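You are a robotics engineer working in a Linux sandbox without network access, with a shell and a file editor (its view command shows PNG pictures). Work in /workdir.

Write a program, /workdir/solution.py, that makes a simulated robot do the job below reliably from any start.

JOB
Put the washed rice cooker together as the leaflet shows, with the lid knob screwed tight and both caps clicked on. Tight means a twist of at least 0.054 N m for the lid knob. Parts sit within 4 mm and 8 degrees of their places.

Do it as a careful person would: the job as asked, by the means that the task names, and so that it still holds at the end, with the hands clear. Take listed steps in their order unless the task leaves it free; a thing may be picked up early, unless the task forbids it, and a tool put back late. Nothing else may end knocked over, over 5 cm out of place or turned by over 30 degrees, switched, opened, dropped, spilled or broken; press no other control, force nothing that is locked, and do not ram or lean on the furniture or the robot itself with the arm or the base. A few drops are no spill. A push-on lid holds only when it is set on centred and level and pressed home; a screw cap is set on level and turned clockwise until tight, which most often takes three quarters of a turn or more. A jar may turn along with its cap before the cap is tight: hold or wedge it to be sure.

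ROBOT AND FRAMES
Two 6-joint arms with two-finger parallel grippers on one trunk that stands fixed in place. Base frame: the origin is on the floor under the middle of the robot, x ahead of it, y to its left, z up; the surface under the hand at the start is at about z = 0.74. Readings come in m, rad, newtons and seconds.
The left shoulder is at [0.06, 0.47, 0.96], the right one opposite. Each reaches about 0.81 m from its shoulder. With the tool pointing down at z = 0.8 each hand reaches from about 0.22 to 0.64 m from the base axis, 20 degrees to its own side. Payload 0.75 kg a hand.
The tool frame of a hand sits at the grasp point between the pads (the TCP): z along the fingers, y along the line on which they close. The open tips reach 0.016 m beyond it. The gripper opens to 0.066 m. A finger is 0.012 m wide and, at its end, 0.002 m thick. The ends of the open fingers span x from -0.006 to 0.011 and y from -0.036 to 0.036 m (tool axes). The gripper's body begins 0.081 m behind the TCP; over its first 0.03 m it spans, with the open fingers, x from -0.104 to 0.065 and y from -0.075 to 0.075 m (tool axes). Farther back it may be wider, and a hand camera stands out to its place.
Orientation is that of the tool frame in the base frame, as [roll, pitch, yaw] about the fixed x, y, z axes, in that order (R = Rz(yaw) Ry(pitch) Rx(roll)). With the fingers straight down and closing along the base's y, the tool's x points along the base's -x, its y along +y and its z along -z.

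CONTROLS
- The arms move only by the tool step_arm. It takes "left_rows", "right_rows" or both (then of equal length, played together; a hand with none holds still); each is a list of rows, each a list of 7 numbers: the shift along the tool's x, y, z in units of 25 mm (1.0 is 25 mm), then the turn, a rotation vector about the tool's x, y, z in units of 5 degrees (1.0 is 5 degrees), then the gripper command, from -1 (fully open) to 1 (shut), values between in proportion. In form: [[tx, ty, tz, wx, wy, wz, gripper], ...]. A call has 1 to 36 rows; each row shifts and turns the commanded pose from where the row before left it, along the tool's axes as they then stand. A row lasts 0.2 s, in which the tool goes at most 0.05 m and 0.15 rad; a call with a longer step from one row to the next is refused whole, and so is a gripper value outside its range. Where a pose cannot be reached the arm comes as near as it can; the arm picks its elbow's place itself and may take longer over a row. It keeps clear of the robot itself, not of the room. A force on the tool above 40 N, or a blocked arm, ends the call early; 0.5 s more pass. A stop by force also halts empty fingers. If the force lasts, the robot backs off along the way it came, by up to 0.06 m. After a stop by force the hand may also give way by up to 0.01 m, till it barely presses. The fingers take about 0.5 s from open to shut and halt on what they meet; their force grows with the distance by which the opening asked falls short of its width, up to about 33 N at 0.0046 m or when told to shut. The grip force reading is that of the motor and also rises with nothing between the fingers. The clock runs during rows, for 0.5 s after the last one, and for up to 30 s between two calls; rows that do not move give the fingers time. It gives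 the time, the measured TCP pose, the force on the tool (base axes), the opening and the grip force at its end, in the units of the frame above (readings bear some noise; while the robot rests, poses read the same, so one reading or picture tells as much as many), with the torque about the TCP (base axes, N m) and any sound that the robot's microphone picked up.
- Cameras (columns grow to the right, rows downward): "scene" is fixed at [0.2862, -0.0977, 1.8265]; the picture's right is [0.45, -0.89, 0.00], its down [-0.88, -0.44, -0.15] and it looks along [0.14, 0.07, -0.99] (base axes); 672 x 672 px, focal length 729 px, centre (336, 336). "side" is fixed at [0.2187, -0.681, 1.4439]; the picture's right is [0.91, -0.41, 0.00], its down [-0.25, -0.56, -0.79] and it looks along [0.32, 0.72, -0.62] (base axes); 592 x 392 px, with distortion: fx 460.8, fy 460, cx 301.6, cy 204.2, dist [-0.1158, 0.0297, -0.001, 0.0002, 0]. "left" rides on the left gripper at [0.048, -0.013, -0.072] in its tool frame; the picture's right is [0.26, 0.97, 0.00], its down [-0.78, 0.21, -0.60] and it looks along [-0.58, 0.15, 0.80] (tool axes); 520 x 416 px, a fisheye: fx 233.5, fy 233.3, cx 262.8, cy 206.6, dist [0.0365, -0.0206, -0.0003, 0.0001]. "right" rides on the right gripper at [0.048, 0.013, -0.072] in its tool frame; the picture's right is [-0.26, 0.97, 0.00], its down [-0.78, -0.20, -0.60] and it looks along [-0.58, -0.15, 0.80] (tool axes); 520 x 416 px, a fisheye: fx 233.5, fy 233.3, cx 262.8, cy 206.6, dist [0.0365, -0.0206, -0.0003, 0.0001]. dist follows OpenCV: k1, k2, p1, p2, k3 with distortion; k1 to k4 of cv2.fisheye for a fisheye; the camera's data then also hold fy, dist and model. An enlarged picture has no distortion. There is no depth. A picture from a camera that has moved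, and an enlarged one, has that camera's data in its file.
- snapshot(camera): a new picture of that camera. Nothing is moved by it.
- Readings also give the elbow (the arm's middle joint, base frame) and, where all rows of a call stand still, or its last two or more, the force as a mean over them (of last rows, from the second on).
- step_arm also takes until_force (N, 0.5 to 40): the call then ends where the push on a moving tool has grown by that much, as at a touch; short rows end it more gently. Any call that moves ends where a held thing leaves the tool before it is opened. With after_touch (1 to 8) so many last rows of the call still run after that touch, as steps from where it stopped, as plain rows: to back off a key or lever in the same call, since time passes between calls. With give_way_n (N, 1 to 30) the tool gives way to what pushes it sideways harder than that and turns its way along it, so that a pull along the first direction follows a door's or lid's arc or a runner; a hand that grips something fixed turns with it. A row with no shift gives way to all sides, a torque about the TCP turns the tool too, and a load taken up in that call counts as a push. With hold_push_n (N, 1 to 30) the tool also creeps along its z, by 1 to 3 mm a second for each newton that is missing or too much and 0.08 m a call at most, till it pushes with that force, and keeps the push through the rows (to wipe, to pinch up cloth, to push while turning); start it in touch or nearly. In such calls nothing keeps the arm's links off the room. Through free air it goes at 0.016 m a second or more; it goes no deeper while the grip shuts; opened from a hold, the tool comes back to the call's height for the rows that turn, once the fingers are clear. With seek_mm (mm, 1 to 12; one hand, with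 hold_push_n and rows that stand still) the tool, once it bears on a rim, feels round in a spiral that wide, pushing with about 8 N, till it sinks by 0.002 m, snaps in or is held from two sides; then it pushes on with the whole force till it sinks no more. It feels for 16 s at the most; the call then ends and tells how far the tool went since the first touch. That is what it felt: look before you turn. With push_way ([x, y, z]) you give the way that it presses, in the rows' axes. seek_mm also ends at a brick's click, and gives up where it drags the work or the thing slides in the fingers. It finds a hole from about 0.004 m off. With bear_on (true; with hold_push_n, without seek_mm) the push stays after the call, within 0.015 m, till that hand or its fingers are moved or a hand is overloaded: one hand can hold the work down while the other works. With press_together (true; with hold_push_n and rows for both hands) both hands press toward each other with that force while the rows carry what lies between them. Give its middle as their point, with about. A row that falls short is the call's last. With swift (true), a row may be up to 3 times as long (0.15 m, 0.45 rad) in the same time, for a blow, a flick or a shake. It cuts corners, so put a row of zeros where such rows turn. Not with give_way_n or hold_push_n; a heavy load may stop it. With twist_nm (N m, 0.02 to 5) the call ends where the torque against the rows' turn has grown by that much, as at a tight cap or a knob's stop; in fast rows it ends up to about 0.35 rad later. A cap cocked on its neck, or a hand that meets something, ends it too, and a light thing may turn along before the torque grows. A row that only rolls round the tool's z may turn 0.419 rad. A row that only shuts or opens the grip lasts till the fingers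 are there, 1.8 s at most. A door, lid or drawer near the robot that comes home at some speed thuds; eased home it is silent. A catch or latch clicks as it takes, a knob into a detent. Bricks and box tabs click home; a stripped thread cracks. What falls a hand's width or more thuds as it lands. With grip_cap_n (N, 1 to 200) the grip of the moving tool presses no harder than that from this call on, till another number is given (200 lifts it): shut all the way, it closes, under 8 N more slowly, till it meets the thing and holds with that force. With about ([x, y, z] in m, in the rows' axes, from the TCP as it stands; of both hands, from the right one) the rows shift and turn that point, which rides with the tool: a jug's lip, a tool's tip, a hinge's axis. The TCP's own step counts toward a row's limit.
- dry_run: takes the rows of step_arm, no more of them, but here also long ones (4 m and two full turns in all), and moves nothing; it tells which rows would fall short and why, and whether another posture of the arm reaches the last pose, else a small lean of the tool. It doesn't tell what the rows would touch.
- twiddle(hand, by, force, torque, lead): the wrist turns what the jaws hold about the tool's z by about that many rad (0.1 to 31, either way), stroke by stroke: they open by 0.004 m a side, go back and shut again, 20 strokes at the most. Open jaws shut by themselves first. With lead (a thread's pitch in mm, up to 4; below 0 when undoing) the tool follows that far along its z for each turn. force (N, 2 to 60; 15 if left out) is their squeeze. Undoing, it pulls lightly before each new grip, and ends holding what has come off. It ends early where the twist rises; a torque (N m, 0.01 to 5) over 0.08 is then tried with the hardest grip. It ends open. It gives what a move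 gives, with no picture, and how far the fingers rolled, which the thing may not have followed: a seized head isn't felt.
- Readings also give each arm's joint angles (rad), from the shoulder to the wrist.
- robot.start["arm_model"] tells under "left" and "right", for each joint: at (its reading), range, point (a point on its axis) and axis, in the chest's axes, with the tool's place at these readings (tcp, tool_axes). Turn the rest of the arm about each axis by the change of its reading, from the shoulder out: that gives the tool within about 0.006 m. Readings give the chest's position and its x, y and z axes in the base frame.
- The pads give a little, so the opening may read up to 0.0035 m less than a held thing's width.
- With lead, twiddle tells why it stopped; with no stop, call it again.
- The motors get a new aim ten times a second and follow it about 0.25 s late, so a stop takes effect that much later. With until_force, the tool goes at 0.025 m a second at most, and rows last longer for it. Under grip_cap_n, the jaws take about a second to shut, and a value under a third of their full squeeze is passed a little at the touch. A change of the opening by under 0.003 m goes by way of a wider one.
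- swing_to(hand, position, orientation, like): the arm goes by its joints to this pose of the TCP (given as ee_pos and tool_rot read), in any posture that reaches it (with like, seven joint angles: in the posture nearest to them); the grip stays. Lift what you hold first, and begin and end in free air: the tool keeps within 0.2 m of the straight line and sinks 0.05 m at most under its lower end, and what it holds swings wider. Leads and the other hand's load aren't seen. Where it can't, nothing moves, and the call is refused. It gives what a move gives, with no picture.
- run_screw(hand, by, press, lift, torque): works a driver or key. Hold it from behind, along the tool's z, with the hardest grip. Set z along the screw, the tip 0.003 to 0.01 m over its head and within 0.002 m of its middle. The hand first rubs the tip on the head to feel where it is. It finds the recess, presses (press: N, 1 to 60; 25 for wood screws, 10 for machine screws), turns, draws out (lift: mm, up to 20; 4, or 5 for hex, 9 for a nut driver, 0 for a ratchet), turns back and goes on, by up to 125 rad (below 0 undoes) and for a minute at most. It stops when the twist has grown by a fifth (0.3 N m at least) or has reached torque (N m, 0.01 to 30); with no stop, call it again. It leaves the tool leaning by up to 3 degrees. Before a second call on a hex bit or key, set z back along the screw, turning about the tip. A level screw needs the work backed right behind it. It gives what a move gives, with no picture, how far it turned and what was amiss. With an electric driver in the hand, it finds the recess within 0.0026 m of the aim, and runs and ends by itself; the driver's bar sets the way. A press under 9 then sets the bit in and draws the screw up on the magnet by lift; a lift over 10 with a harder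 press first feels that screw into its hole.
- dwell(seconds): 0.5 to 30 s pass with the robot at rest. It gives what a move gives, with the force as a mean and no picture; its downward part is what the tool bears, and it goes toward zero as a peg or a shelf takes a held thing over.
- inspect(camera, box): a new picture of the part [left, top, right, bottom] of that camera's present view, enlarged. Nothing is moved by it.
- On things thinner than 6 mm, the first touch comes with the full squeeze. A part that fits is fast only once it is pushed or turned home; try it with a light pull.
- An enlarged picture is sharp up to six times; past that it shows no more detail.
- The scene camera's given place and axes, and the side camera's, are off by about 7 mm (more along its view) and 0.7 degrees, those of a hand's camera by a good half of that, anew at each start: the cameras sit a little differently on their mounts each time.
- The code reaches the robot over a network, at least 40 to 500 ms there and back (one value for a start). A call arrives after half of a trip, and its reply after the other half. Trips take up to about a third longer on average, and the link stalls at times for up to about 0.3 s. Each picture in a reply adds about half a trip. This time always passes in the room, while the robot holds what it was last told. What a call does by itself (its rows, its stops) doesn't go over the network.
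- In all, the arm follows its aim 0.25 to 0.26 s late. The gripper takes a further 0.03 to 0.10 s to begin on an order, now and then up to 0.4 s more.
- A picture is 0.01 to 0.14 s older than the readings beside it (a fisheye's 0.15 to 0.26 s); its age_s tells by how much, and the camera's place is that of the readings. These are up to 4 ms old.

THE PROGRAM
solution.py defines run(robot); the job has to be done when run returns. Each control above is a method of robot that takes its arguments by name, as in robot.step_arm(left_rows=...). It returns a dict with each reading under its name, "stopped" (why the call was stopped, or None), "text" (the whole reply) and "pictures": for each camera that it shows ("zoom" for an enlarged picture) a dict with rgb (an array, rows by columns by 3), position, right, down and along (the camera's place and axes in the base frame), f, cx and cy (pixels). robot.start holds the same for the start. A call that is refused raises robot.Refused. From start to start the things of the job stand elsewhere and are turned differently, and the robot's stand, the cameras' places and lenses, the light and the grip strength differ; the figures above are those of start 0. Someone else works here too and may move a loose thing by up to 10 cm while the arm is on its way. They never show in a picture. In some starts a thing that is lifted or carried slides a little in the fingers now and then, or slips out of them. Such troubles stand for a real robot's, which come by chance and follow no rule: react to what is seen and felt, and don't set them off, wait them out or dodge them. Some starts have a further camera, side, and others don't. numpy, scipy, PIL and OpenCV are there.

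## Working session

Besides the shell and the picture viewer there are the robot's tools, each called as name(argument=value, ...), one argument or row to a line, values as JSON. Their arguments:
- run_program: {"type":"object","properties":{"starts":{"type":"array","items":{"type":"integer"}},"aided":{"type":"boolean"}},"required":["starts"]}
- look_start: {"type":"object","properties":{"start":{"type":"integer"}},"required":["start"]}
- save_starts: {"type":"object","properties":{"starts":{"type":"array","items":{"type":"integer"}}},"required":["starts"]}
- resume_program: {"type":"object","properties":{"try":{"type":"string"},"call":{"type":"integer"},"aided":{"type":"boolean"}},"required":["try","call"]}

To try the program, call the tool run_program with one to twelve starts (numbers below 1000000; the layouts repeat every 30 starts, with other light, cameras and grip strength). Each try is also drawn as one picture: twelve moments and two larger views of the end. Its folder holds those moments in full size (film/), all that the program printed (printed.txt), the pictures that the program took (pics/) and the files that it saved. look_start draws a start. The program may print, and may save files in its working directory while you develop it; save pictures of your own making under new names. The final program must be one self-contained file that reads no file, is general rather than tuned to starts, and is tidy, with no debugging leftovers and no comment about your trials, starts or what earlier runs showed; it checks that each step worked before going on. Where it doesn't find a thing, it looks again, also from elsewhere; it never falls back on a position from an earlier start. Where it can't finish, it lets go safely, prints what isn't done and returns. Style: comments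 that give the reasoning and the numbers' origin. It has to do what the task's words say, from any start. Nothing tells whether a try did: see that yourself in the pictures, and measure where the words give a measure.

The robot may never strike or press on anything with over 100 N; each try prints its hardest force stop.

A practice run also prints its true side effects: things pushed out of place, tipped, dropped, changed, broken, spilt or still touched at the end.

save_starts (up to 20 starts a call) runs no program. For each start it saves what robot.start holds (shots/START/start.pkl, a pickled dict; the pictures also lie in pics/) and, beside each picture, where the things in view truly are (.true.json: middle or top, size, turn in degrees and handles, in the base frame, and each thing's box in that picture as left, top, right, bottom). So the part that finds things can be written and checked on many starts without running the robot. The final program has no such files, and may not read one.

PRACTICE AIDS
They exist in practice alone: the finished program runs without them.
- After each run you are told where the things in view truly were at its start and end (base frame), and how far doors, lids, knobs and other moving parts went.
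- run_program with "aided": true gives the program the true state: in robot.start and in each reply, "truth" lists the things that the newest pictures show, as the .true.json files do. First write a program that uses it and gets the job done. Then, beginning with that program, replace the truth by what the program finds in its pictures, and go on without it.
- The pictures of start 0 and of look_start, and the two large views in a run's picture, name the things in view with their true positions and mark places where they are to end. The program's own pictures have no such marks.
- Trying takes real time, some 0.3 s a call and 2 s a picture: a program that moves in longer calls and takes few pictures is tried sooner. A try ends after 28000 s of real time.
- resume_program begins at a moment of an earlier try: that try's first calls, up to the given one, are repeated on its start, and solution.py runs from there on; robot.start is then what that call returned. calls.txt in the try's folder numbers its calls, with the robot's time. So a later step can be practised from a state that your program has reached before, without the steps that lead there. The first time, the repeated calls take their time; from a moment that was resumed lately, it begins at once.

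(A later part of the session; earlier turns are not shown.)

```bash
cd /workdir; cat src/60_cell.py src/70_plan.py
```

```text
# ---------------------------------------------------------------- finding the cooker and the arms' errors

BOARD_HEIGHT = 0.75  # the board is 10 mm thick and lies on a surface at about 0.74 m


class Cell:
    """The robot with its cameras, in the cooker's world."""

    def __init__(self, robot):
        self.robot = robot
        self.arms = [Arm(robot, name) for name in ('left', 'right')]
        self.cooker, self.fixed = cooker_shape(), with_board(cooker_shape())
        self.things = {'cooker': Thing('cooker', self.cooker, np.eye(4)),
                       'board': Thing('board', with_board(Shape()), np.eye(4)),
                       'table': Thing('table', Shape().block(cuboid(-800, 800, -900, 900, -60, -10), spacing=0), np.eye(4))}
        self.scene_fix = np.eye(4)
        self.scene_lens = Lens(robot.start['pictures']['scene'])
        self.scene_given = self.scene_lens.pose

    def scene_view(self, point=None, radius=None):
        if point is None:
            view = View(self.robot.snapshot(camera='scene')['pictures']['scene'])
        else:
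            box = self.scene_lens.box_around(np.asarray(point, float), radius)
            if box is None:
                return None
            view = View(self.robot.inspect(camera='scene', box=box)['pictures']['zoom'])
        view.pose = self.scene_fix @ view.pose
        return view

    def rest_joints(self, arm):
        """Folded beside the board, out of the scene camera's view of it."""
        return arm.unfold(tool_pose(arm.shoulder + [0.24, 0.02 * arm.sign, 0.1], 0.0))

    def parked(self, arm):
        return abs(arm.joints - self.rest_joints(arm)).max() < 0.2

    def park(self, arm):
        if not self.parked(arm):
            self.travel(arm, self.rest_joints(arm))

    def find_cooker(self, radius):
        """Sets the world's origin from the scene camera, searching in tiles of that radius. Tells whether it could."""
        view = self.scene_view()
        spread = [0.02] * 3 + [0.7 * DEG, 0.7 * DEG, 0.3]
        tiles = itertools.product(np.arange(0.38, 0.76, 1.7 * radius), np.arange(-0.26, 0.36, 1.7 * radius), [BOARD_HEIGHT])
        spots = sorted((spot for tile in tiles for spot in slides(view, self.cooker, shift(tile), radius, 1, level=True)),
                       key=lambda s: -s[0])
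        spots = [refine([view], self.cooker, pose, spread, (8, 5, 3)) for _, pose in spots[:6]]
        for spot in sorted(spots, key=lambda f: -f.score)[:3]:
            views = [self.scene_view(spot.pose[:3, 3] + 0.06 * Z, 0.15), view]
            fits = [refine(views[:1], self.cooker, frame(turns(Z, yaw), spot.pose[:3, 3]), spread, (14, 9, 6, 4))
                    for yaw in np.arange(-180, 180, 12) * DEG]
            fit = refine(views, self.fixed, max(fits, key=lambda f: f.score).pose, spread, (10, 7, 5, 3, 3))
            note('find cooker', round(fit.score, 2), gap(np.eye(4), fit.pose) * 1e3); self.cookerfit = fit
            if fit.score > 0.3:
                break
        else:
            return False
        self.scene_fix = inverse(fit.pose) @ self.scene_fix
        self.scene_lens.pose = self.scene_fix @ self.scene_given
        level = frame(turns(Z, heading(fit.pose[:3, 0])), [*fit.pose[:2, 3], BOARD_HEIGHT])
        for arm in self.arms:
            arm.base = inverse(level)
            arm.set_errors(arm.errors)
        # The robot's own trunk, as dry runs near it show it.
        self.things['trunk'] = Thing('trunk', Shape().block(cuboid(-200, 195, -700, 700, 500, 820), spacing=0), inverse(level))
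        return True

    def sight_cooker(self, arm, wide):
        """Finds the cooker and the board in the hand's pictures, and teaches the arm's model."""
        view = arm.view()
        spread = [0.03] * 3 + [0.1] * 3
        about = shift(arm.pose()[:3, 3])
        tilts = [np.zeros(3)] + [axis * 4 * DEG * way for axis in (X, Y, Z) for way in (-1, 1) if wide]
        starts = [pose for lean in tilts for _, pose in
                  slides(view, self.cooker, about @ spin(lean) @ inverse(about), 0.035 if wide else 0.02, 2 - wide)]
        fits = [refine([view], self.cooker, start, spread, (12, 8, 6, 4, 3)) for start in starts]
        fit = max(fits, key=lambda f: f.score, default=None)
        close = fit and fit.score > 0.25 and arm.close_view(carry(fit.pose, 0.06 * Z), 0.125)
        if not close:
            return None
        # The board's edges run beside the table's, so they come in only when the cooker alone has said where they are.
        fit = max((refine([close], self.cooker, fit.pose @ spin(Z * yaw * DEG), spread, (12, 8, 6, 4, 3))
                   for yaw in ((0, -5, 5, -10, 10) if wide else (0, -3, 3))), key=lambda f: f.score)
        fit = refine([close, view], self.fixed, fit.pose, spread, (4, 3, 3))
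        if fit.score < 0.3:
            return None
        arm.learn(arm.joints, fit)
        return fit

    def calibrate(self, arm, looks=5):
        """Looks at the cooker from postures that differ as much as they can."""
        course = heading(-carry(arm.origin, arm.shoulder))
        sight = unit(np.array([-0.15, 0, 1]))  # from the camera, clear of the fingers
        poses = np.array([tool_pose(0.06 * Z, course + swing * DEG, lean * DEG) @ spin(X * roll * DEG) @
                          shift(-arm.camera[:3, 3] - sight * away)
                          for swing in range(-150, 181, 30) for lean in (-35, -15, 10, 30, 45) for roll in (-20, 0, 20)
                          for away in (0.25, 0.3)])
        joints = arm.solve(poses)
        # Until the arm is known it may be 3 cm off; the paddle stands 0.147 m high.
        lowest = carry(poses, hand_balls(OPEN)[:, :3])[..., 2].min(1)
        joints = joints[(arm.room(joints) > 0.15) & (lowest > 0.185) & (abs(joints[:, 3]) < 1.3)]
        chosen = joints[norm(joints[:, 3:] - [0, 0.9, 0]).argmin()]
        arm.follow([chosen], rest=2)
        fit = arm.find_fingers()
        note(arm.name, 'fingers', fit.score, gap(np.eye(4), arm.mount) * 1e3, len(joints))
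        apart = np.full(len(joints), np.inf)
        for _ in range(2 * looks):
            fit = self.sight_cooker(arm, wide=len(arm.sightings) < 3)
            note(arm.name, 'look', chosen, fit and (round(fit.score, 2), gap(np.eye(4), fit.pose) * 1e3))
            if len(arm.sightings) >= looks:
                break
            apart = np.minimum(apart, norm((joints - chosen) * [2, 2, 1, 1, 1, 0.4]))
            chosen = joints[apart.argmax()]
            self.travel(arm, chosen)
        note(arm.errors * 1e3)
        note(np.array([gap(s, arm.pose(q)) for q, s, w in arm.sightings]) * 1e3)

    def obstacles(self, *without):
        return [t for t in self.things.values() if t.pose is not None and t.name not in without]

    def travel(self, arm, goal, load=None, pace=0.045, rest=2):
        """Goes through free air to a posture, by way of raised postures where the direct way is too tight."""
        things, balls = self.obstacles(load and load.name), hand_balls(max(arm.opening, arm.width), load)
        ends = np.array([arm.joints, goal])

        def raised(joints, height):
            pose = shift(Z * height) @ arm.pose(joints)
            inward = unit((carry(arm.origin, arm.shoulder) - pose[:3, 3]) * [1, 1, 0])
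            options = arm.solve(shift(np.arange(0, 0.2, 0.01)[:, None] * inward) @ pose)
            return options[np.minimum(arm.room(options), 0).argmax()]

        def worth(way):
            path = np.vstack([np.linspace(a, b, int(abs(b - a).max() / 0.04) + 2) for a, b in zip(way, way[1:])])
            poses = arm.pose(path)
            free = clearance(poses, balls, things)
            # Near its ends the way needn't be freer than they are.
            need = np.minimum(*[free[i] + 0.25 * norm(poses[:, :3, 3] - poses[i, :3, 3]) - 2 * MM for i in (0, -1)])
            return (free - np.minimum(need, 0.025)).min()

        best = -np.inf, None
        for first, last in ((0, 0), (0.04, 0.04), (0.1, 0.04), (0.04, 0.1), (0.1, 0.1), (0.18, 0.1), (0.1, 0.18), (0.2, 0.2)):
            way = [ends[0], raised(ends[0], first), raised(ends[1], last), ends[1]] if first else list(ends)
            way.insert(-1, goal - 0.025 * np.eye(6)[1])  # the shoulder's last move is downward, as its next will be
            best = max(best, (worth(way), way), key=lambda b: b[0])
            if best[0] >= 0:
                break
        arm.follow(best[1][1:], pace=pace, rest=rest)


# ---------------------------------------------------------------- parts and the ways to take them

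class Part(Thing):
    """A loose part: where it belongs, how far it slides in there, and the ways to take it.

    `order` is its symmetry about z (24 for a round part). A hold is (point, closing axis, width, cost) in the
    part's axes and mm; the hand may come to it from any side around the closing axis. `rests` are the quarter
    turns that lay it on its other sides, and `proud` is how far above its place it is let go.
    """

    def __init__(self, name, shape, base, home, depth, order, holds, rests=(), proud=0.0):
        super().__init__(name, shape)
        self.base, self.home, self.order = base, shift(np.array(home) * MM), order
        self.depth, self.proud = (depth - proud) * MM, proud * MM
        self.lies_flat = False  # on the board or the table, which fixes its height and tilt
        self.rests = [np.eye(3)] + [turn(axis * 90 * DEG) for axis in rests]
        self.likes = frame(turns(Z, np.arange(order) * 2 * np.pi / order))  # the turns under which it looks the same
        grasps, widths, costs = [], [], []
        for point, axis, width, cost in holds:
            for way, angle in itertools.product((1, -1), np.arange(-180, 180, 7.5) * DEG):
                along = turns(axis, angle) @ unit(axis * axis[2] - Z)
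                axes = np.column_stack([np.cross(way * axis, along), way * axis, along])
                grasp = frame(axes, np.array(point) * MM - axes @ PAD)
                free = [clearance(grasp[None], hand_balls(opening), [self.at(np.eye(4))])[0]
                        for opening in (width * MM, min(width * MM + 0.012, OPEN))]
                if free[0] > -1.6 * MM and free[1] > 0.5 * MM and (rests or abs(angle) < 92 * DEG):
                    grasps.append(grasp), widths.append(width * MM), costs.append(cost)
        self.grasps = self.likes @ np.array(grasps)[:, None]  # row i holds grasp i at each of those turns
        self.widths, self.costs = np.array(widths), np.array(costs, float)

    def resting(self, rotation, place):
        """The pose in which it lies, so turned, with its middle over that place."""
        centre = rotation @ self.middle
        return frame(rotation, place - [centre[0], centre[1], (self.shape.skin @ rotation[2]).min()])

    def offset(self, pose, goal):
        """The step (see nudged) from a goal to the pose, or to the nearest one that looks the same."""
        step = min((gap(goal, like) for like in pose @ self.likes), key=lambda s: norm(s[3:]))
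        return step * [1, 1, 1, 1, 1, self.order <= 2]

    def shun(self, row):
        """Makes a grasp that has failed, and those much like it, dearer."""
        unlike = norm((self.grasps[:, 0] - self.grasps[row, 0])[:, :3].reshape(-1, 12))
        self.costs += 2 * np.exp(-(unlike / 0.3) ** 2)


def around(count):
    return turns(Z, np.arange(count) * np.pi / count) @ Y


def make_parts():
    """In the leaflet's order. The pot is held across its wall and flange, and the lid by its stud."""
    return [
        Part('switch cap', switch_cap_shape(), 'cooker', (-96.4, 0, 42.2), 10, 2,
             [((0, 0, 10.5), Y, 26, 0), ((0, 0, 10.5), X, 15, 0), ((-3, 0, 9.5), Y, 26, 1), ((3, 0, 9.5), Y, 26, 1),
              ((0, -7, 10.5), X, 15, 1), ((0, 7, 10.5), X, 15, 1)], (X, Y, 2 * X), proud=2),
        Part('drip cup', cup_shape(), 'cooker', (0, 100.9, 50), 16, 2,
             [((0, 0, 29), X, 40, 0), ((0, 0, 29), Y, 24, 0), ((-11, 0, 30), Y, 24, 0.5), ((11, 0, 30), Y, 24, 0.5),
              ((0, 10.5, 32), Y, 3, 2), ((-8, 10.5, 32), Y, 3, 2.5), ((8, 10.5, 32), Y, 3, 2.5)], (X, Y, 2 * X)),
        Part('inner pot', pot_shape(), 'cooker', (0, 0, 45), 60, 24, [((0, 61.3, 70), turn(-12 * DEG * X) @ Y, 7, 0)]),
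        Part('steam basket', basket_shape(), 'inner pot', (0, 0, 99.3), 24, 24, [((0, 0, 28), Y, 16.2, 0)]),
        Part('lid', lid_shape(), 'steam basket', (0, 0, 120.3), 6, 1, [((0, 0, 35.6), axis, 5, 0) for axis in around(12)]),
        Part('lid knob', knob_shape(), 'lid', (0, 0, 147.3), 11, 24, [((0, 0, 14), Y, 32, 0)], (Y, 2 * Y), proud=3),
        Part('vent cap', vent_cap_shape(), 'lid', (37.5, 0, 143.3), 9, 24, [((0, 0, 11.5), Y, 19, 0)], (Y, 2 * Y), proud=2),
        Part('paddle holder', holder_shape(), 'cooker', (0, -100.3, 50), 29, 1,
             [((0, -1, 32), X, 56, 0.5), ((0, 0, 37), Y, 20, 0.5), ((-19, 0, 33), Y, 20, 0.5), ((19, 0, 33), Y, 20, 0.5),
              ((0, -8.5, 36), Y, 3, 2), ((-15, -8.5, 36), Y, 3, 2.5), ((15, -8.5, 36), Y, 3, 2.5)], (X, -X, Y, -Y, 2 * X)),
        # The holder droops outward. A paddle that stands near its outer wall leans least.
        Part('paddle', paddle_shape(), 'paddle holder', (0, -101.3, 54), 39, 2,
             [((0, 0, 92), Y, 9, 0), ((0, 0, 92), X, 18, 0.5), ((0, 0, 125), Y, 9, 1.5), ((0, 0, 125), X, 20, 2),
              ((0, -4, 92), X, 18, 2), ((0, 4, 92), X, 18, 2)], (X,)),
    ]


# ---------------------------------------------------------------- planning

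# How much wider than a part the fingers open: to take it, where there is room and at the least, and to let it go.
WIDE_GAP, TIGHT_GAP, DROP_GAP = 0.016, 0.007, 0.004
VENT_LIMIT = 4.5  # a dearer move than this is too cramped for the tight fit of the vent cap
MOVE_COST = 6.0  # of laying a part down on the way, against the costs of awkward grasps (about 1 each)


def way_out(tool):
    """The steepest way, per metre of height, on which the fingers pass what lies between them."""
    way = Z - tool[..., 2, 1:2] * tool[..., :3, 1]
    return way / np.maximum(way[..., 2:], 0.4)


def backed(tool, height):
    return shift(way_out(tool) * height) @ tool


class Choices:
    """What each grasp of a part at one pose costs one arm; infinite where it is out of reach or would hit something."""

    def __init__(self, arm, part, pose, taking, rise):
        self.arm, self.part, self.pose, self.taking, self.rise = arm, part, pose, taking, rise
        self.tools = pose @ part.grasps
        self.cost = np.full(self.tools.shape[:2], np.inf)
        lean = np.pi - tilt(self.tools)
        able = (lean < 95 * DEG) & (abs(self.tools[..., 2, 1]) < 0.8)
        joints = arm.solve(self.tools[able])
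        room = np.minimum(arm.room(joints), arm.room(arm.solve(shift(Z * rise) @ self.tools[able])))
        cost = ((lean[able] / (45 * DEG)) ** 2 + (np.maximum(0.4 - room, 0) / 0.25) ** 2 +
                (joints[:, 3] / 1.8) ** 2 + (joints[:, 5] / 2.6) ** 4)
        self.cost[able] = np.where(room > 0, cost, np.inf)
        self.cost += part.costs[:, None] / 2
        self.checked = np.isinf(self.cost)

    def check(self, row, things):
        """Adds what tight room costs for one row of grasps."""
        todo = ~self.checked[row]
        opening = min(self.part.widths[row] + (TIGHT_GAP if self.taking else DROP_GAP), OPEN)
        poses = np.concatenate([backed(self.tools[row, todo], height) for height in (0, 0.012, self.rise)])
        free = clearance(poses, hand_balls(opening), things, 0.01).reshape(3, -1).min(0)
        self.cost[row, todo] += np.where(free > 0.8 * MM, (np.maximum(6 * MM - free, 0) / (4 * MM)) ** 2, np.inf)
        self.checked[row] = True


class Move:
    """One arm takes a part with one grasp and sets it down."""

    def __init__(self, take, put, row):
        self.arm, self.width, self.row = take.arm, take.part.widths[row], row
        self.cost = take.cost[row].min() + put.cost[row].min()
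        self.grasp = take.part.grasps[row, take.cost[row].argmin()]
        self.pick, self.drop = take.tools[row, take.cost[row].argmin()], put.tools[row, put.cost[row].argmin()]
        self.goal = self.drop @ inverse(self.grasp)


def station(arms, part, pose, rise):
    return [[Choices(arm, part, pose, taking, rise) for taking in (True, False)] for arm in arms]


def cheapest(stations, things, most=3):
    """The cheapest chain of moves from the first station to the last, by way of any others.

    A station is a list of (taking, putting) choices, one pair for each arm. Room is checked only for the
    grasps that the cheapest chain would use, until that chain has none left unchecked.
    """
    costs = np.array([[[c.cost.min(1) for c in pair] for pair in pairs] for pairs in stations])
    while True:
        take, put = (costs[:, :, k].reshape(len(stations), -1) for k in (0, 1))
        reached, steps, best = np.r_[0, np.full(len(stations) - 1, np.inf)], [], (np.inf, 0)
        for count in range(1, most + 1):
            held = reached[:, None] + take
            laid = held.min(0) + put
            steps.append((held.argmin(0), laid.argmin(1)))
            reached = laid.min(1) + MOVE_COST
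            best = min(best, (reached[-1], count))
            reached[-1] = np.inf
        if np.isinf(best[0]):
            return []
        chain, end = [], len(stations) - 1
        for sources, grasps in steps[best[1] - 1::-1]:
            chain.insert(0, (sources[grasps[end]], end, *divmod(grasps[end], costs.shape[-1])))
            end = chain[0][0]
        fresh = [(stop, arm, k, row) for *ends, arm, row in chain for k, stop in enumerate(ends)
                 if not stations[stop][arm][k].checked[row].all()]
        if not fresh:
            return [Move(stations[a][arm][0], stations[b][arm][1], row) for a, b, arm, row in chain]
        for stop, arm, k, row in fresh:
            stations[stop][arm][k].check(row, things)
            costs[stop, arm, k, row] = stations[stop][arm][k].cost[row].min()


def free_spots(part, things, count=5):
    """Places on the board, well apart, with the most room around them and near the middle between the arms."""
    grid = np.array([(x, y, 0) for x in np.arange(-0.21, 0.08, 0.005) for y in np.arange(-0.29, 0.29, 0.01)])
    reach = norm(part.shape.skin[:, :2] - part.middle[:2]).max()
    standing = [t for t in things if t.name not in ('board', 'table')]
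    column = np.array([(0, 0, z, 0) for z in (0.004, 0.02, 0.04)])
    free = clearance(shift(grid), column, standing, 0.15) - reach
    on_board = np.minimum(grid[:, 0] + 0.23, 0.1 - grid[:, 0]).clip(None, 0.31 - abs(grid[:, 1])) > 0.018 + 0.25 * reach
    worth = np.where(on_board & (free > 7 * MM), np.minimum(free, 0.05) - 0.12 * norm(grid[:, :2] - [-0.17, 0]), -np.inf)
    spots = []
    while len(spots) < count and np.isfinite(worth.max()):
        spots.append(grid[worth.argmax()])
        worth[norm(grid - spots[-1]) < 0.07] = -np.inf
    return spots


def plan(arms, part, things, goal):
    """The moves that bring a part to its goal, directly or by laying it on the board to turn it or hand it over."""
    first, last = station(arms, part, part.pose, 0.04), station(arms, part, goal, part.depth + 0.01)
    moves = cheapest([first, last], things, most=1)
    if moves and moves[0].cost < MOVE_COST + 2:
        return moves
    yaws = turns(Z, np.arange(24 // part.order) * 15 * DEG)
    rests = part.rests if tilt(part.pose) > 60 * DEG else part.rests[:1]
    stops = [station(arms, part, part.resting(yaw @ rest, spot), 0.03) for spot in free_spots(part, things)
             for rest in rests if rest[2, 2] > -0.9
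             for yaw in (yaws if rest[2, 2] > 0.9 else turns(Z, np.arange(12) * 30 * DEG))]
    if part.name == 'lid':  # it sits on the basket at any turn
        stops += [station(arms, part, goal @ frame(yaw), part.depth + 0.01) for yaw in yaws[1:]]
    return cheapest([first] + stops + [last], things)
```

```bash
cd /workdir; cat src/74_find.py src/75_survey.py
```

```text
# ---------------------------------------------------------------- finding a part in a picture

# The parts' colours (see View.coloured). The wood is at about 0.2 red, 0.15 to 0.3 yellow and -0.3 bright.
# Glare makes a colour brighter and paler, but keeps its hue.
COLOURS = {
    'switch cap': lambda red, yellow, bright: red - 1.5 * yellow > 0.22,
    'drip cup': lambda red, yellow, bright: (red + yellow < -0.065) & (np.maximum(red, yellow) < -0.02) & (bright < 0.15),
    'inner pot': lambda red, yellow, bright: (np.hypot(red - 0.01, yellow) < 0.1) & (bright < -0.4),
    'steam basket': lambda red, yellow, bright: (np.hypot(red - 0.01, yellow) < 0.09) & (bright > -0.4),
    'lid': lambda red, yellow, bright: np.hypot(red - 0.01, yellow) < 0.09,
    'lid knob': lambda red, yellow, bright: (np.hypot(red - 0.01, yellow) < 0.1) * np.where(bright < -0.2, 1, 0.6),
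    'vent cap': lambda red, yellow, bright: (red > 0.36) & (yellow > 0.24) & (bright > -1.2) | (
        (red > 0.24) & (abs(yellow - 0.8 * red) < 0.06) & (bright > -0.2)),
    'paddle holder': lambda red, yellow, bright: (red < -0.05) & (yellow > 0.1),
    'paddle': lambda red, yellow, bright: (red > 0.05) & (yellow - red > 0.12) & (bright > -1.3),
}
BOARD = np.array([[-230, -310], [100, 310]]) * MM


def sizes(shifts, angles):
    return np.r_[np.array(shifts) * MM, np.array(angles) * DEG]


def raised(pose, height):
    return shift(Z * height) @ pose


def upright(pose, height):
    """The pose without its tilt, with the point at that height on its axis kept in place."""
    return frame(turns(Z, heading(pose[:3, 0])), carry(pose, Z * height) - Z * height)


def off_board(points):
    """How far beyond each of the board's four edges the points are."""
    return np.concatenate([BOARD[0] - points[..., :2], points[..., :2] - BOARD[1]], -1)


def white_of(view, cooker):
    pixels = view.pixels(carry(cooker.pose, turns(Z, np.arange(36) * 10 * DEG) @ X * 0.073 + Z * 0.105))
    pixels = pixels[view.shows(pixels)]
    return np.median(sample(view.tone, pixels) @ HUES, 0) if len(pixels) > 8 else np.array([0.04, 0.05, 5.1])


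def spots(view, part, white, others, count=7):
    """The likeliest places for a part: patches of its colour and size, rather on the board and not on other things."""
    cell = 2 * MM
    grid = np.stack(np.meshgrid(np.arange(-0.38, 0.26, cell), np.arange(-0.48, 0.48, cell), 0.6 * part.high[2]), -1)[:, :, 0]
    pixels = view.pixels(grid)
    extent = (part.high - part.low)[:2]
    offsets = np.stack(np.meshgrid(*[np.arange(-60, 61) * cell] * 2), -1)
    # Seen from the side, a part's patch is drawn out by its height.
    slant = (view.eye[:2] - BOARD.mean(0)) / view.eye[2]
    along = np.clip(offsets @ unit(slant), *np.array([-0.45, 0.45]) * part.high[2] * norm(slant) * (norm(slant) > 0.7))
    away = norm(offsets - along[..., None] * unit(slant))
    disc, ring = away < np.sqrt(extent.prod()) / 2, abs(away - extent.max() / 2 - 0.009) < 0.006
    taken = np.max([view.cover(thing, thing.pose) for thing in others], 0)
    shown = sample(view.coloured(COLOURS[part.name], white) * (1 - 0.6 * taken), pixels) * view.shows(pixels)
    if part.name == 'paddle':  # it stands out only against the board; the table has its colour
        shown *= off_board(grid + (grid - view.eye) * grid[..., 2:] / (view.eye - grid)[..., 2:]).max(-1) < -0.005
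    worth = cv2.filter2D(shown, -1, disc / disc.sum() - 0.6 * ring / ring.sum())
    worth *= np.exp(-np.maximum(off_board(grid).max(-1) - 0.02, 0) / 0.08)
    found = []
    while len(found) < count and worth.max() > 0.04:
        found.append(grid[np.unravel_index(worth.argmax(), worth.shape)])
        worth[norm(grid - found[-1]) < min(part.radius, 0.04) + 0.008] = 0
    return found


def laid(part, rotation, eye, spot, level, leaning):
    """The pose in which a part, so turned and with its middle on the line of sight to a spot, touches what carries it.

    That is the board or the table, whichever is under its middle, or both if it leans; or else a given `level`.
    """
    points, middle = (np.vstack([part.shape.skin, part.shape.edges[:, :3]]) - part.middle) @ rotation.T, spot
    for _ in range(2):
        floor = level or np.where(off_board(points * leaning + middle).max(1) < 0, 0, -0.01)
        middle = eye + (spot - eye) * ((floor - points[:, 2]).max() - eye[2]) / (spot - eye)[2]
    return frame(rotation, middle - rotation @ part.middle)


def lying(part, eye, spot, level):
    """Guesses (pose, doubts) at how a part lies at a spot: on any of its sides, and near the board's edge leaning over it."""
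    beyond = off_board(spot)
    outward = np.array([-X, -Y, X, Y])[beyond.argmax()]
    leans, guesses = [0], []
    if -0.004 - 0.1 * part.radius < beyond.max() < part.radius and not level:
        leans += [6, 12] if part.radius > 0.06 else [12, 19, 26, 33, 41, 50]
    for rest, lean in itertools.product(part.rests, leans):
        count = 1 if part.name == 'lid' else 24 // part.order if abs(rest[2, 2]) > 0.9 else 24
        for rotation in turn(np.cross(Z, outward) * lean * DEG) @ turns(Z, np.arange(count) * 15 * DEG) @ rest:
            pose = laid(part, rotation, eye, spot, level, lean > 0)
            slack = [15, 15] if level else [0.7, 5] if lean else [0.3, 0.3]
            pivot = frame(turns(Z, heading(outward)), carry(pose, part.middle))
            guesses.append((pose, doubts(pose, pivot, sizes([4, 4, 0.05 * slack[1]], slack + [8]))))
    return guesses


def either_way(view, part, pose):
    """The cup and the holder have much the same outline upside down. The rim of their mouth tells which way it is."""
    facing = unit(view.eye - carry(pose, part.middle)) @ pose[:3, 2]
    if part.name not in ('drip cup', 'paddle holder') or abs(facing) < 0.22:
        return pose
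    toward, away = [pose, pose @ shift(part.middle) @ spin(Y * np.pi) @ shift(-part.middle)][::1 if facing > 0 else -1]
    spread = doubts(toward, shift(carry(pose, part.middle)), sizes([1, 1, 1], [2, 2, 2]))
    place = refine([view], part.shape, toward, spread, (9, 6, 4, 3)).pose
    _, world, pixels, normals = view.edges(part.shape, place)
    local = carry(inverse(place), world)
    rim = (local[:, 2] > part.high[2] - 0.5 * MM) & (abs(local[:, :2]) < -part.low[:2] - 2 * MM).all(1)
    if rim.sum() < 20:
        return pose
    strength = view.match(pixels[rim], normals[rim], 2.5)[1].mean()
    note('mouth', part.name, 'facing %.2f' % facing, rim.sum(), round(strength, 2))
    return toward if strength > 0.55 else away if strength < 0.35 else pose  # a rim gives 0.7 or more, a floor about 0.2


def match(view, part, guesses, white, radius):
    """The best of some guesses at a part's pose. Its score also tells how well it covers the patch of its colour."""
    starts = [(worth, len(view.edges(part.shape, pose, 6)[0]), pose, spread) for guess, spread in guesses for worth, pose in
              slides(view, part.shape, guess, radius, 1, level=True, steps=5 if len(guesses) > 30 else 16)]
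    tried = {id(s): s for key in (lambda s: s[0], lambda s: (s[0] - 0.1) * s[1], lambda s: s[0] * (tilt(s[2]) < 0.05))
             for s in sorted(starts, key=key)[-8:]}
    colour, best = view.coloured(COLOURS[part.name], white), (0, Fit(None, 0.0, None, 0))
    steps = np.clip(np.hypot(*map(norm, view.slopes(1.5))) - EDGE_STEP, 0, 0.3)
    for _, _, pose, spread in tried.values():
        fit = refine([view], part.shape, pose, spread, (16, 12, 8, 6, 4, 3))
        cover = view.cover(part, fit.pose)
        rim = cv2.dilate(cover, np.ones((15, 15))) - cover
        stands_out = (colour * cover).sum() / (cover.sum() + 1) - (colour * rim).sum() / (rim.sum() + 1)
        fit.score += 0.45 * min(stands_out - (0 if part.name == 'paddle' else 0.7), 0)  # the paddle is much like the wood
        # The right pose also leaves no edge on the part unexplained. Most parts stand upright, and few lean.
        drawn = np.zeros_like(cover)
        drawn[tuple(view.edges(part.shape, fit.pose)[2].round().astype(int).T[::-1])] = 1
        own = steps * (cover + rim * colour)
        explained = (own * cv2.dilate(drawn, np.ones((9, 9)))).sum() / (own.sum() + 1e-6)
        likely = 1.05 ** (tilt(fit.pose) < 1) * 1.1 ** (abs(pose[2, :3]).max() > 0.999)
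        best = max(best, (fit.score * explained ** 2 * likely, fit), key=lambda b: b[0])
    return best[1]


def darkness(view, part, pose):
    """How much darker than the face around it a cap's or the knob's hole is, if the part lies like this."""
    across = np.array([-1, 0, 1]) * MM
    hole = np.array([[(x, y, 0) for y in 1.5 * across] for x in across])
    face = np.array([(side * part.high[0] * (0.8 if part.name == 'vent cap' else 0.6), y, 0) for side in (-1, 1) for y in 1.5 * across])
    hole, face = (sample(view.tone, view.pixels(carry(pose, points)))[..., 0] for points in (hole, face))
    return np.median(face) - hole.mean(1).min()


# ---------------------------------------------------------------- finding the parts

class Survey(Cell):
    """Knows where the parts are."""

    def __init__(self, robot):
        super().__init__(robot)
        self.parts = make_parts()
        self.things.update({part.name: part for part in self.parts})
        self.in_hand = None  # the arm, the part as it sits in it, and where it was taken from
        self.tried = set()  # the parts that a hand has brought to the cooker

    def home(self, part):
        """Where the part belongs, given where the thing that carries it is."""
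        base = self.things[part.base]
        return upright(base.pose @ inverse(base.home) @ part.home, part.depth)

    def seated(self, part):
        if part.pose is None or part.name not in self.tried:
            return False
        off = part.offset(part.pose, self.home(part))
        if part.name == 'paddle':  # little of it shows from above, but only its holder can keep it upright there
            return norm(off[:3]) < 16 * MM and norm(off[3:5]) < 15 * DEG
        free_to_turn = part.name == 'lid' and self.seated(self.things['lid knob'])
        return (norm(off[:2]) < 6 * MM and -4 * MM < off[2] < part.proud + 3.5 * MM and norm(off[3:5]) < 10 * DEG and
                (abs(off[5]) < 7.5 * DEG or free_to_turn))

    def settle(self, part):
        """A seated part's height is known better than a picture tells it; a round one counts as turned like its base."""
        home = self.home(part)
        if part.name != 'paddle holder':
            part.pose = upright(part.pose, 0)
        if part.order > 2:
            part.pose[:3, :3] = home[:3, :3]
        part.pose[2, 3] = home[2, 3]

    def screens(self, point, *without):
        return [(t.shape, t.pose) for t in self.obstacles('table', 'board', 'trunk', *without)
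                if norm(t.centre - point) < t.radius + 0.15]

    def clear_view(self, point=None, radius=None):
        for arm in self.arms:
            self.park(arm)
        return self.scene_view(point, radius)

    def look_from(self, point, side):
        """Brings a hand's camera high over the things to where it sees a point from about that side, and gives the arm."""
        best = -np.inf, None, None
        for arm in self.arms:
            course = heading(point - carry(arm.origin, arm.shoulder))
            places = [point * [1, 1, 0] + [dx, dy, 0.25] for dx, dy in itertools.product(np.arange(-4, 5) * 0.05, repeat=2)]
            poses = np.array([tool_pose(place, course + swing * DEG, lean * DEG) for place in places
                              for swing in range(-90, 181, 90) for lean in (-20, 0, 25)])
            joints, eyes = arm.solve(poses), arm.eye_pose(poses)
            sight = unit(point - eyes[:, :3, 3])
            fingers = unit(carry(poses, PAD) - eyes[:, :3, 3])
            able = (arm.room(joints) > 0.15) & (dot(sight, eyes[:, :3, 2]) > 0.75) & (dot(sight, fingers) < 0.97)
            rays = point - sight[:, None] * np.arange(0.03, 0.2, 0.01)[:, None]
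            free = clearance(shift(rays.reshape(-1, 3)), np.zeros((1, 4)), self.obstacles('board', 'table', 'trunk'))
            blocked = free.reshape(len(rays), -1).min(1) < 0.01
            worth = np.where(able, np.minimum(-sight @ side, 0.5) - 0.05 * norm(joints - arm.joints) - blocked, -np.inf)
            best = max(best, (worth.max(), arm, joints[worth.argmax()]), key=lambda b: b[0])
        _, arm, joints = best
        if arm is None:
            raise Trouble('no hand can look there')
        self.park(self.arms[arm is self.arms[0]])
        arm.opening = OPEN
        self.travel(arm, joints)
        return arm

    def eyes(self):
        """Ways to take pictures: from above, and then from the hands over several places on the board."""
        yield self.clear_view
        for x, y in itertools.product((-0.2, 0.05), (-0.22, 0.22)):
            yield self.look_from(np.array([x, y, 0]), -unit(np.array([x, y, 0]))).close_view

    def level(self, part, eye, spot):
        """The height of any other thing that the line of sight to a spot meets, or 0."""
        points = eye + (spot - eye) * ((np.arange(0.18, 0.002, -MM) - eye[2]) / (spot - eye)[2])[:, None]
        met = clearance(shift(points), np.zeros((1, 4)), self.obstacles(part.name, 'trunk')) < 0
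        return points[met.argmax(), 2] * met.any()

    def search(self, part, eye, known):
        """Looks for a part at the patches of its colour and at the known poses. Gives the best fit and its picture."""
        whole = eye()
        white, best = white_of(whole, self.things['cooker']), (Fit(None, 0.0, None, 0), None)
        places = spots(whole, part, white, self.obstacles(part.name, 'board', 'table', 'trunk'))
        for spot in places[:2] + [carry(pose, part.middle) for pose in known] + places[2:]:
            view = eye(spot, max(0.08 * norm(whole.eye - spot), part.radius + 0.025))
            if view is None:
                continue
            view.screens += self.screens(spot, part.name)
            guesses = lying(part, view.eye, spot, self.level(part, view.eye, spot))
            guesses += [(pose, doubts(pose, shift(carry(pose, part.middle)), sizes([3, 3, 1], [3, 3, 5]))) for pose in known]
            fit = match(view, part, guesses, white, 0.25 * part.radius + 0.003)
            twin = self.things.get({'lid': 'steam basket', 'steam basket': 'lid'}.get(part.name))
            if twin and twin.pose is None and match(view, twin, lying(twin, view.eye, spot, 0), white, 0.02).score > fit.score:
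                continue  # these two have the same outline
            note('search', part.name, spot * 1e3, round(fit.score, 2))
            best = max(best, (fit, view), key=lambda b: b[0].score)
            if fit.score > PLAIN:
                break
        return best

    def search_all(self, part, known):
        """Searches from above and then from the hands, until the part is seen surely. Gives the best fit and its picture."""
        best = Fit(None, 0.0, None, 0), None
        for eye in self.eyes():
            best = max(best, self.search(part, eye, known), key=lambda b: b[0].score)
            if best[0].score > (SEEN if part.name == 'paddle' else SURE):  # the paddle shows little against the wood
                break
        return best

    def find(self, part):
        """Finds a part wherever it is."""
        if part.name == 'paddle' and 'stand' not in self.things and self.find_stand():
            return
        known = [self.home(part)] if part.name in self.tried else []
        if part.name == 'paddle' and 'stand' in self.things:
            known.append(raised(self.things['stand'].pose, 2 * MM))
        part.pose = None
        fit, view = self.search_all(part, known)
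        if fit.score < SEEN:
            raise Trouble(f'the {part.name} is nowhere to be seen')
        pose = fit.pose
        mark([view], part.shape, pose)
        if part.name == 'lid':
            pose = find_turn(view, pose, inverse(part.home) @ self.things['vent cap'].home, vent_shape()).pose
        part.pose = either_way(view, part, pose)
        if part.name in ('switch cap', 'lid knob', 'vent cap') and not self.seated(part):
            part.pose = self.find_hole(part, view)
        part.lies_flat = abs(part.pose[2, :3]).max() > np.cos(2 * DEG) and carry(part.pose, part.shape.skin)[:, 2].min() < 1 * MM

    def find_stand(self):
        """The paddle in its stand shows more edges than either does alone. Tells whether they were found."""
        both = Thing('paddle', paddle_shape(stood=True))
        both.rests, both.order = [np.eye(3)], 2
        fit, view = self.search_all(both, [])
        if fit.score > SEEN:
            mark([view], both.shape, fit.pose)
            self.things['stand'] = Thing('stand', stand_shape(), fit.pose)
            self.things['paddle'].pose = raised(fit.pose, 2 * MM)
        return fit.score > SEEN

    def find_hole(self, part, view):
        """The caps and the knob have the same outline on several of their sides. Only their hole tells which it is."""
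        count = 4 if part.name == 'switch cap' else 2
        poses = [part.pose @ shift(part.middle) @ spin(Y * 2 * np.pi * k / count) @ shift(-part.middle) for k in range(count)]
        poses.sort(key=lambda pose: unit(view.eye - part.centre) @ pose[:3, 2])  # by how well the hole would show
        poses.sort(key=lambda pose: pose[2, 2] > 0.6)
        for pose in poses[:-1]:
            seen, place = view, pose
            if unit(pose[:3, 3] - view.eye) @ pose[:3, 2] < 0.25:
                seen = self.look_from(pose[:3, 3], -pose[:3, 2]).close_view(part.centre, part.radius + 0.015)
                place = locate([seen], part.shape, [pose], sizes([3, 3, 1], [1, 1, 2]), 0.008).pose
            note('hole', part.name, pose[:3, 2], 'sight %.2f' % (unit(pose[:3, 3] - seen.eye) @ pose[:3, 2]), 'dark %.2f' % darkness(seen, part, place)); mark([seen], part.shape, place)
            if darkness(seen, part, place) > (0.55 if part.name == 'switch cap' else 0.2):  # its slot shows about 1
                return pose
        return poses[-1]

    def still_there(self, part):
        """Looks from above whether a part is where it was."""
        view = self.clear_view(part.centre, max(0.083, part.radius + 0.025))
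        view.screens = self.screens(part.centre)
        spread = doubts(part.pose, shift(part.centre), sizes([2, 2, 0.1], [0.2, 0.2, 1]))
        fit = locate([view], part.shape, [part.pose], spread, 0.003, level=True)
        note('check', part.name, round(fit.score, 2), gap(part.pose, fit.pose) * 1e3); mark([view], part.shape, fit.pose)
        if fit.score > SEEN:
            part.pose = fit.pose
        return fit.score > SEEN

    def check(self, part):
        if part.pose is None or not self.still_there(part):
            self.find(part)

    def strayed(self, part):
        """Tells whether a fitted part has left its place and is clearly seen at another."""
        pose = part.pose
        if not self.still_there(part):
            fit, _ = self.search(part, self.clear_view, [pose])
            if fit.score > SURE and norm(carry(fit.pose, part.middle) - part.centre) > 0.015:
                return True
        part.pose = pose
        return False

    def check_cooker(self):
        """The cooker is light and may have been shifted, with all that sits on it."""
        cooker = self.things['cooker']
        riders = [part for part in self.parts if self.seated(part)]
        spread = sizes([5, 5, 0.01], [0.01, 0.01, 5])
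        for radius, yaws in ((0.01, [0]), (0.12, range(-180, 180, 10))):
            view = self.clear_view(cooker.centre, 0.13 + radius)
            view.screens = [(part.shape, part.pose) for part in riders if radius < 0.1]
            fit = locate([view], cooker.shape, [cooker.pose @ spin(Z * yaw * DEG) for yaw in yaws], spread, radius, 3 + len(yaws) // 3, level=True)
            note('cooker', round(fit.score, 2), gap(np.eye(4), fit.pose) * 1e3)
            if fit.score > 0.33:
                break
        if fit.score < SEEN:
            raise Trouble('the cooker is not to be seen')
        for part in riders:
            part.pose = fit.pose @ inverse(cooker.pose) @ part.pose
        cooker.pose = fit.pose

    def sight_lid(self):
        """Finds the lid on the cooker from above: its middle by the knob, and its turn by the vent or the vent's cap."""
        lid, knob, cap = (self.things[name] for name in ('lid', 'lid knob', 'vent cap'))
        capped = self.seated(cap)
        view = self.clear_view(knob.centre, 0.08)
        fit = locate([view], knob.shape, [knob.pose], sizes([4, 4, 0.01], [0.01] * 3), 0.012, level=True)
        if fit.score < SEEN:
            raise Trouble('the knob is not on the lid')
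        knob.pose[:2, 3] = lid.pose[:2, 3] = fit.pose[:2, 3]
        vent = inverse(lid.home) @ cap.home
        found = find_turn(view, lid.pose, vent, cap.shape if capped else vent_shape())
        note('lid', round(fit.score, 2), round(found.score, 2)); mark([view], knob.shape, fit.pose); mark([view], cap.shape if capped else vent_shape(), found.pose @ vent)
        if found.score < SEEN:
            raise Trouble('the vent is not to be seen')
        lid.pose = found.pose
        if capped:
            cap.pose = lid.pose @ vent


def find_turn(view, pose, place, shape):
    """The turn about its own axis at which a round thing shows a small shape that sits at a place on it."""
    poses = pose @ frame(turns(Z, np.arange(0, 360, 3) * DEG))
    worth = [view.strength(*view.edges(shape, p @ place)[2:], 1.5).sum() for p in poses]
    pose = poses[np.argmax(worth)]
    fit = refine([view], shape, pose @ place, doubts(pose @ place, pose, sizes([0.5, 0.5, 0.1], [0.1, 0.1, 5])), (8, 5, 3, 3))
    fit.pose = pose @ spin(Z * heading(carry(inverse(pose), fit.pose[:3, 3])))
    return fit
```

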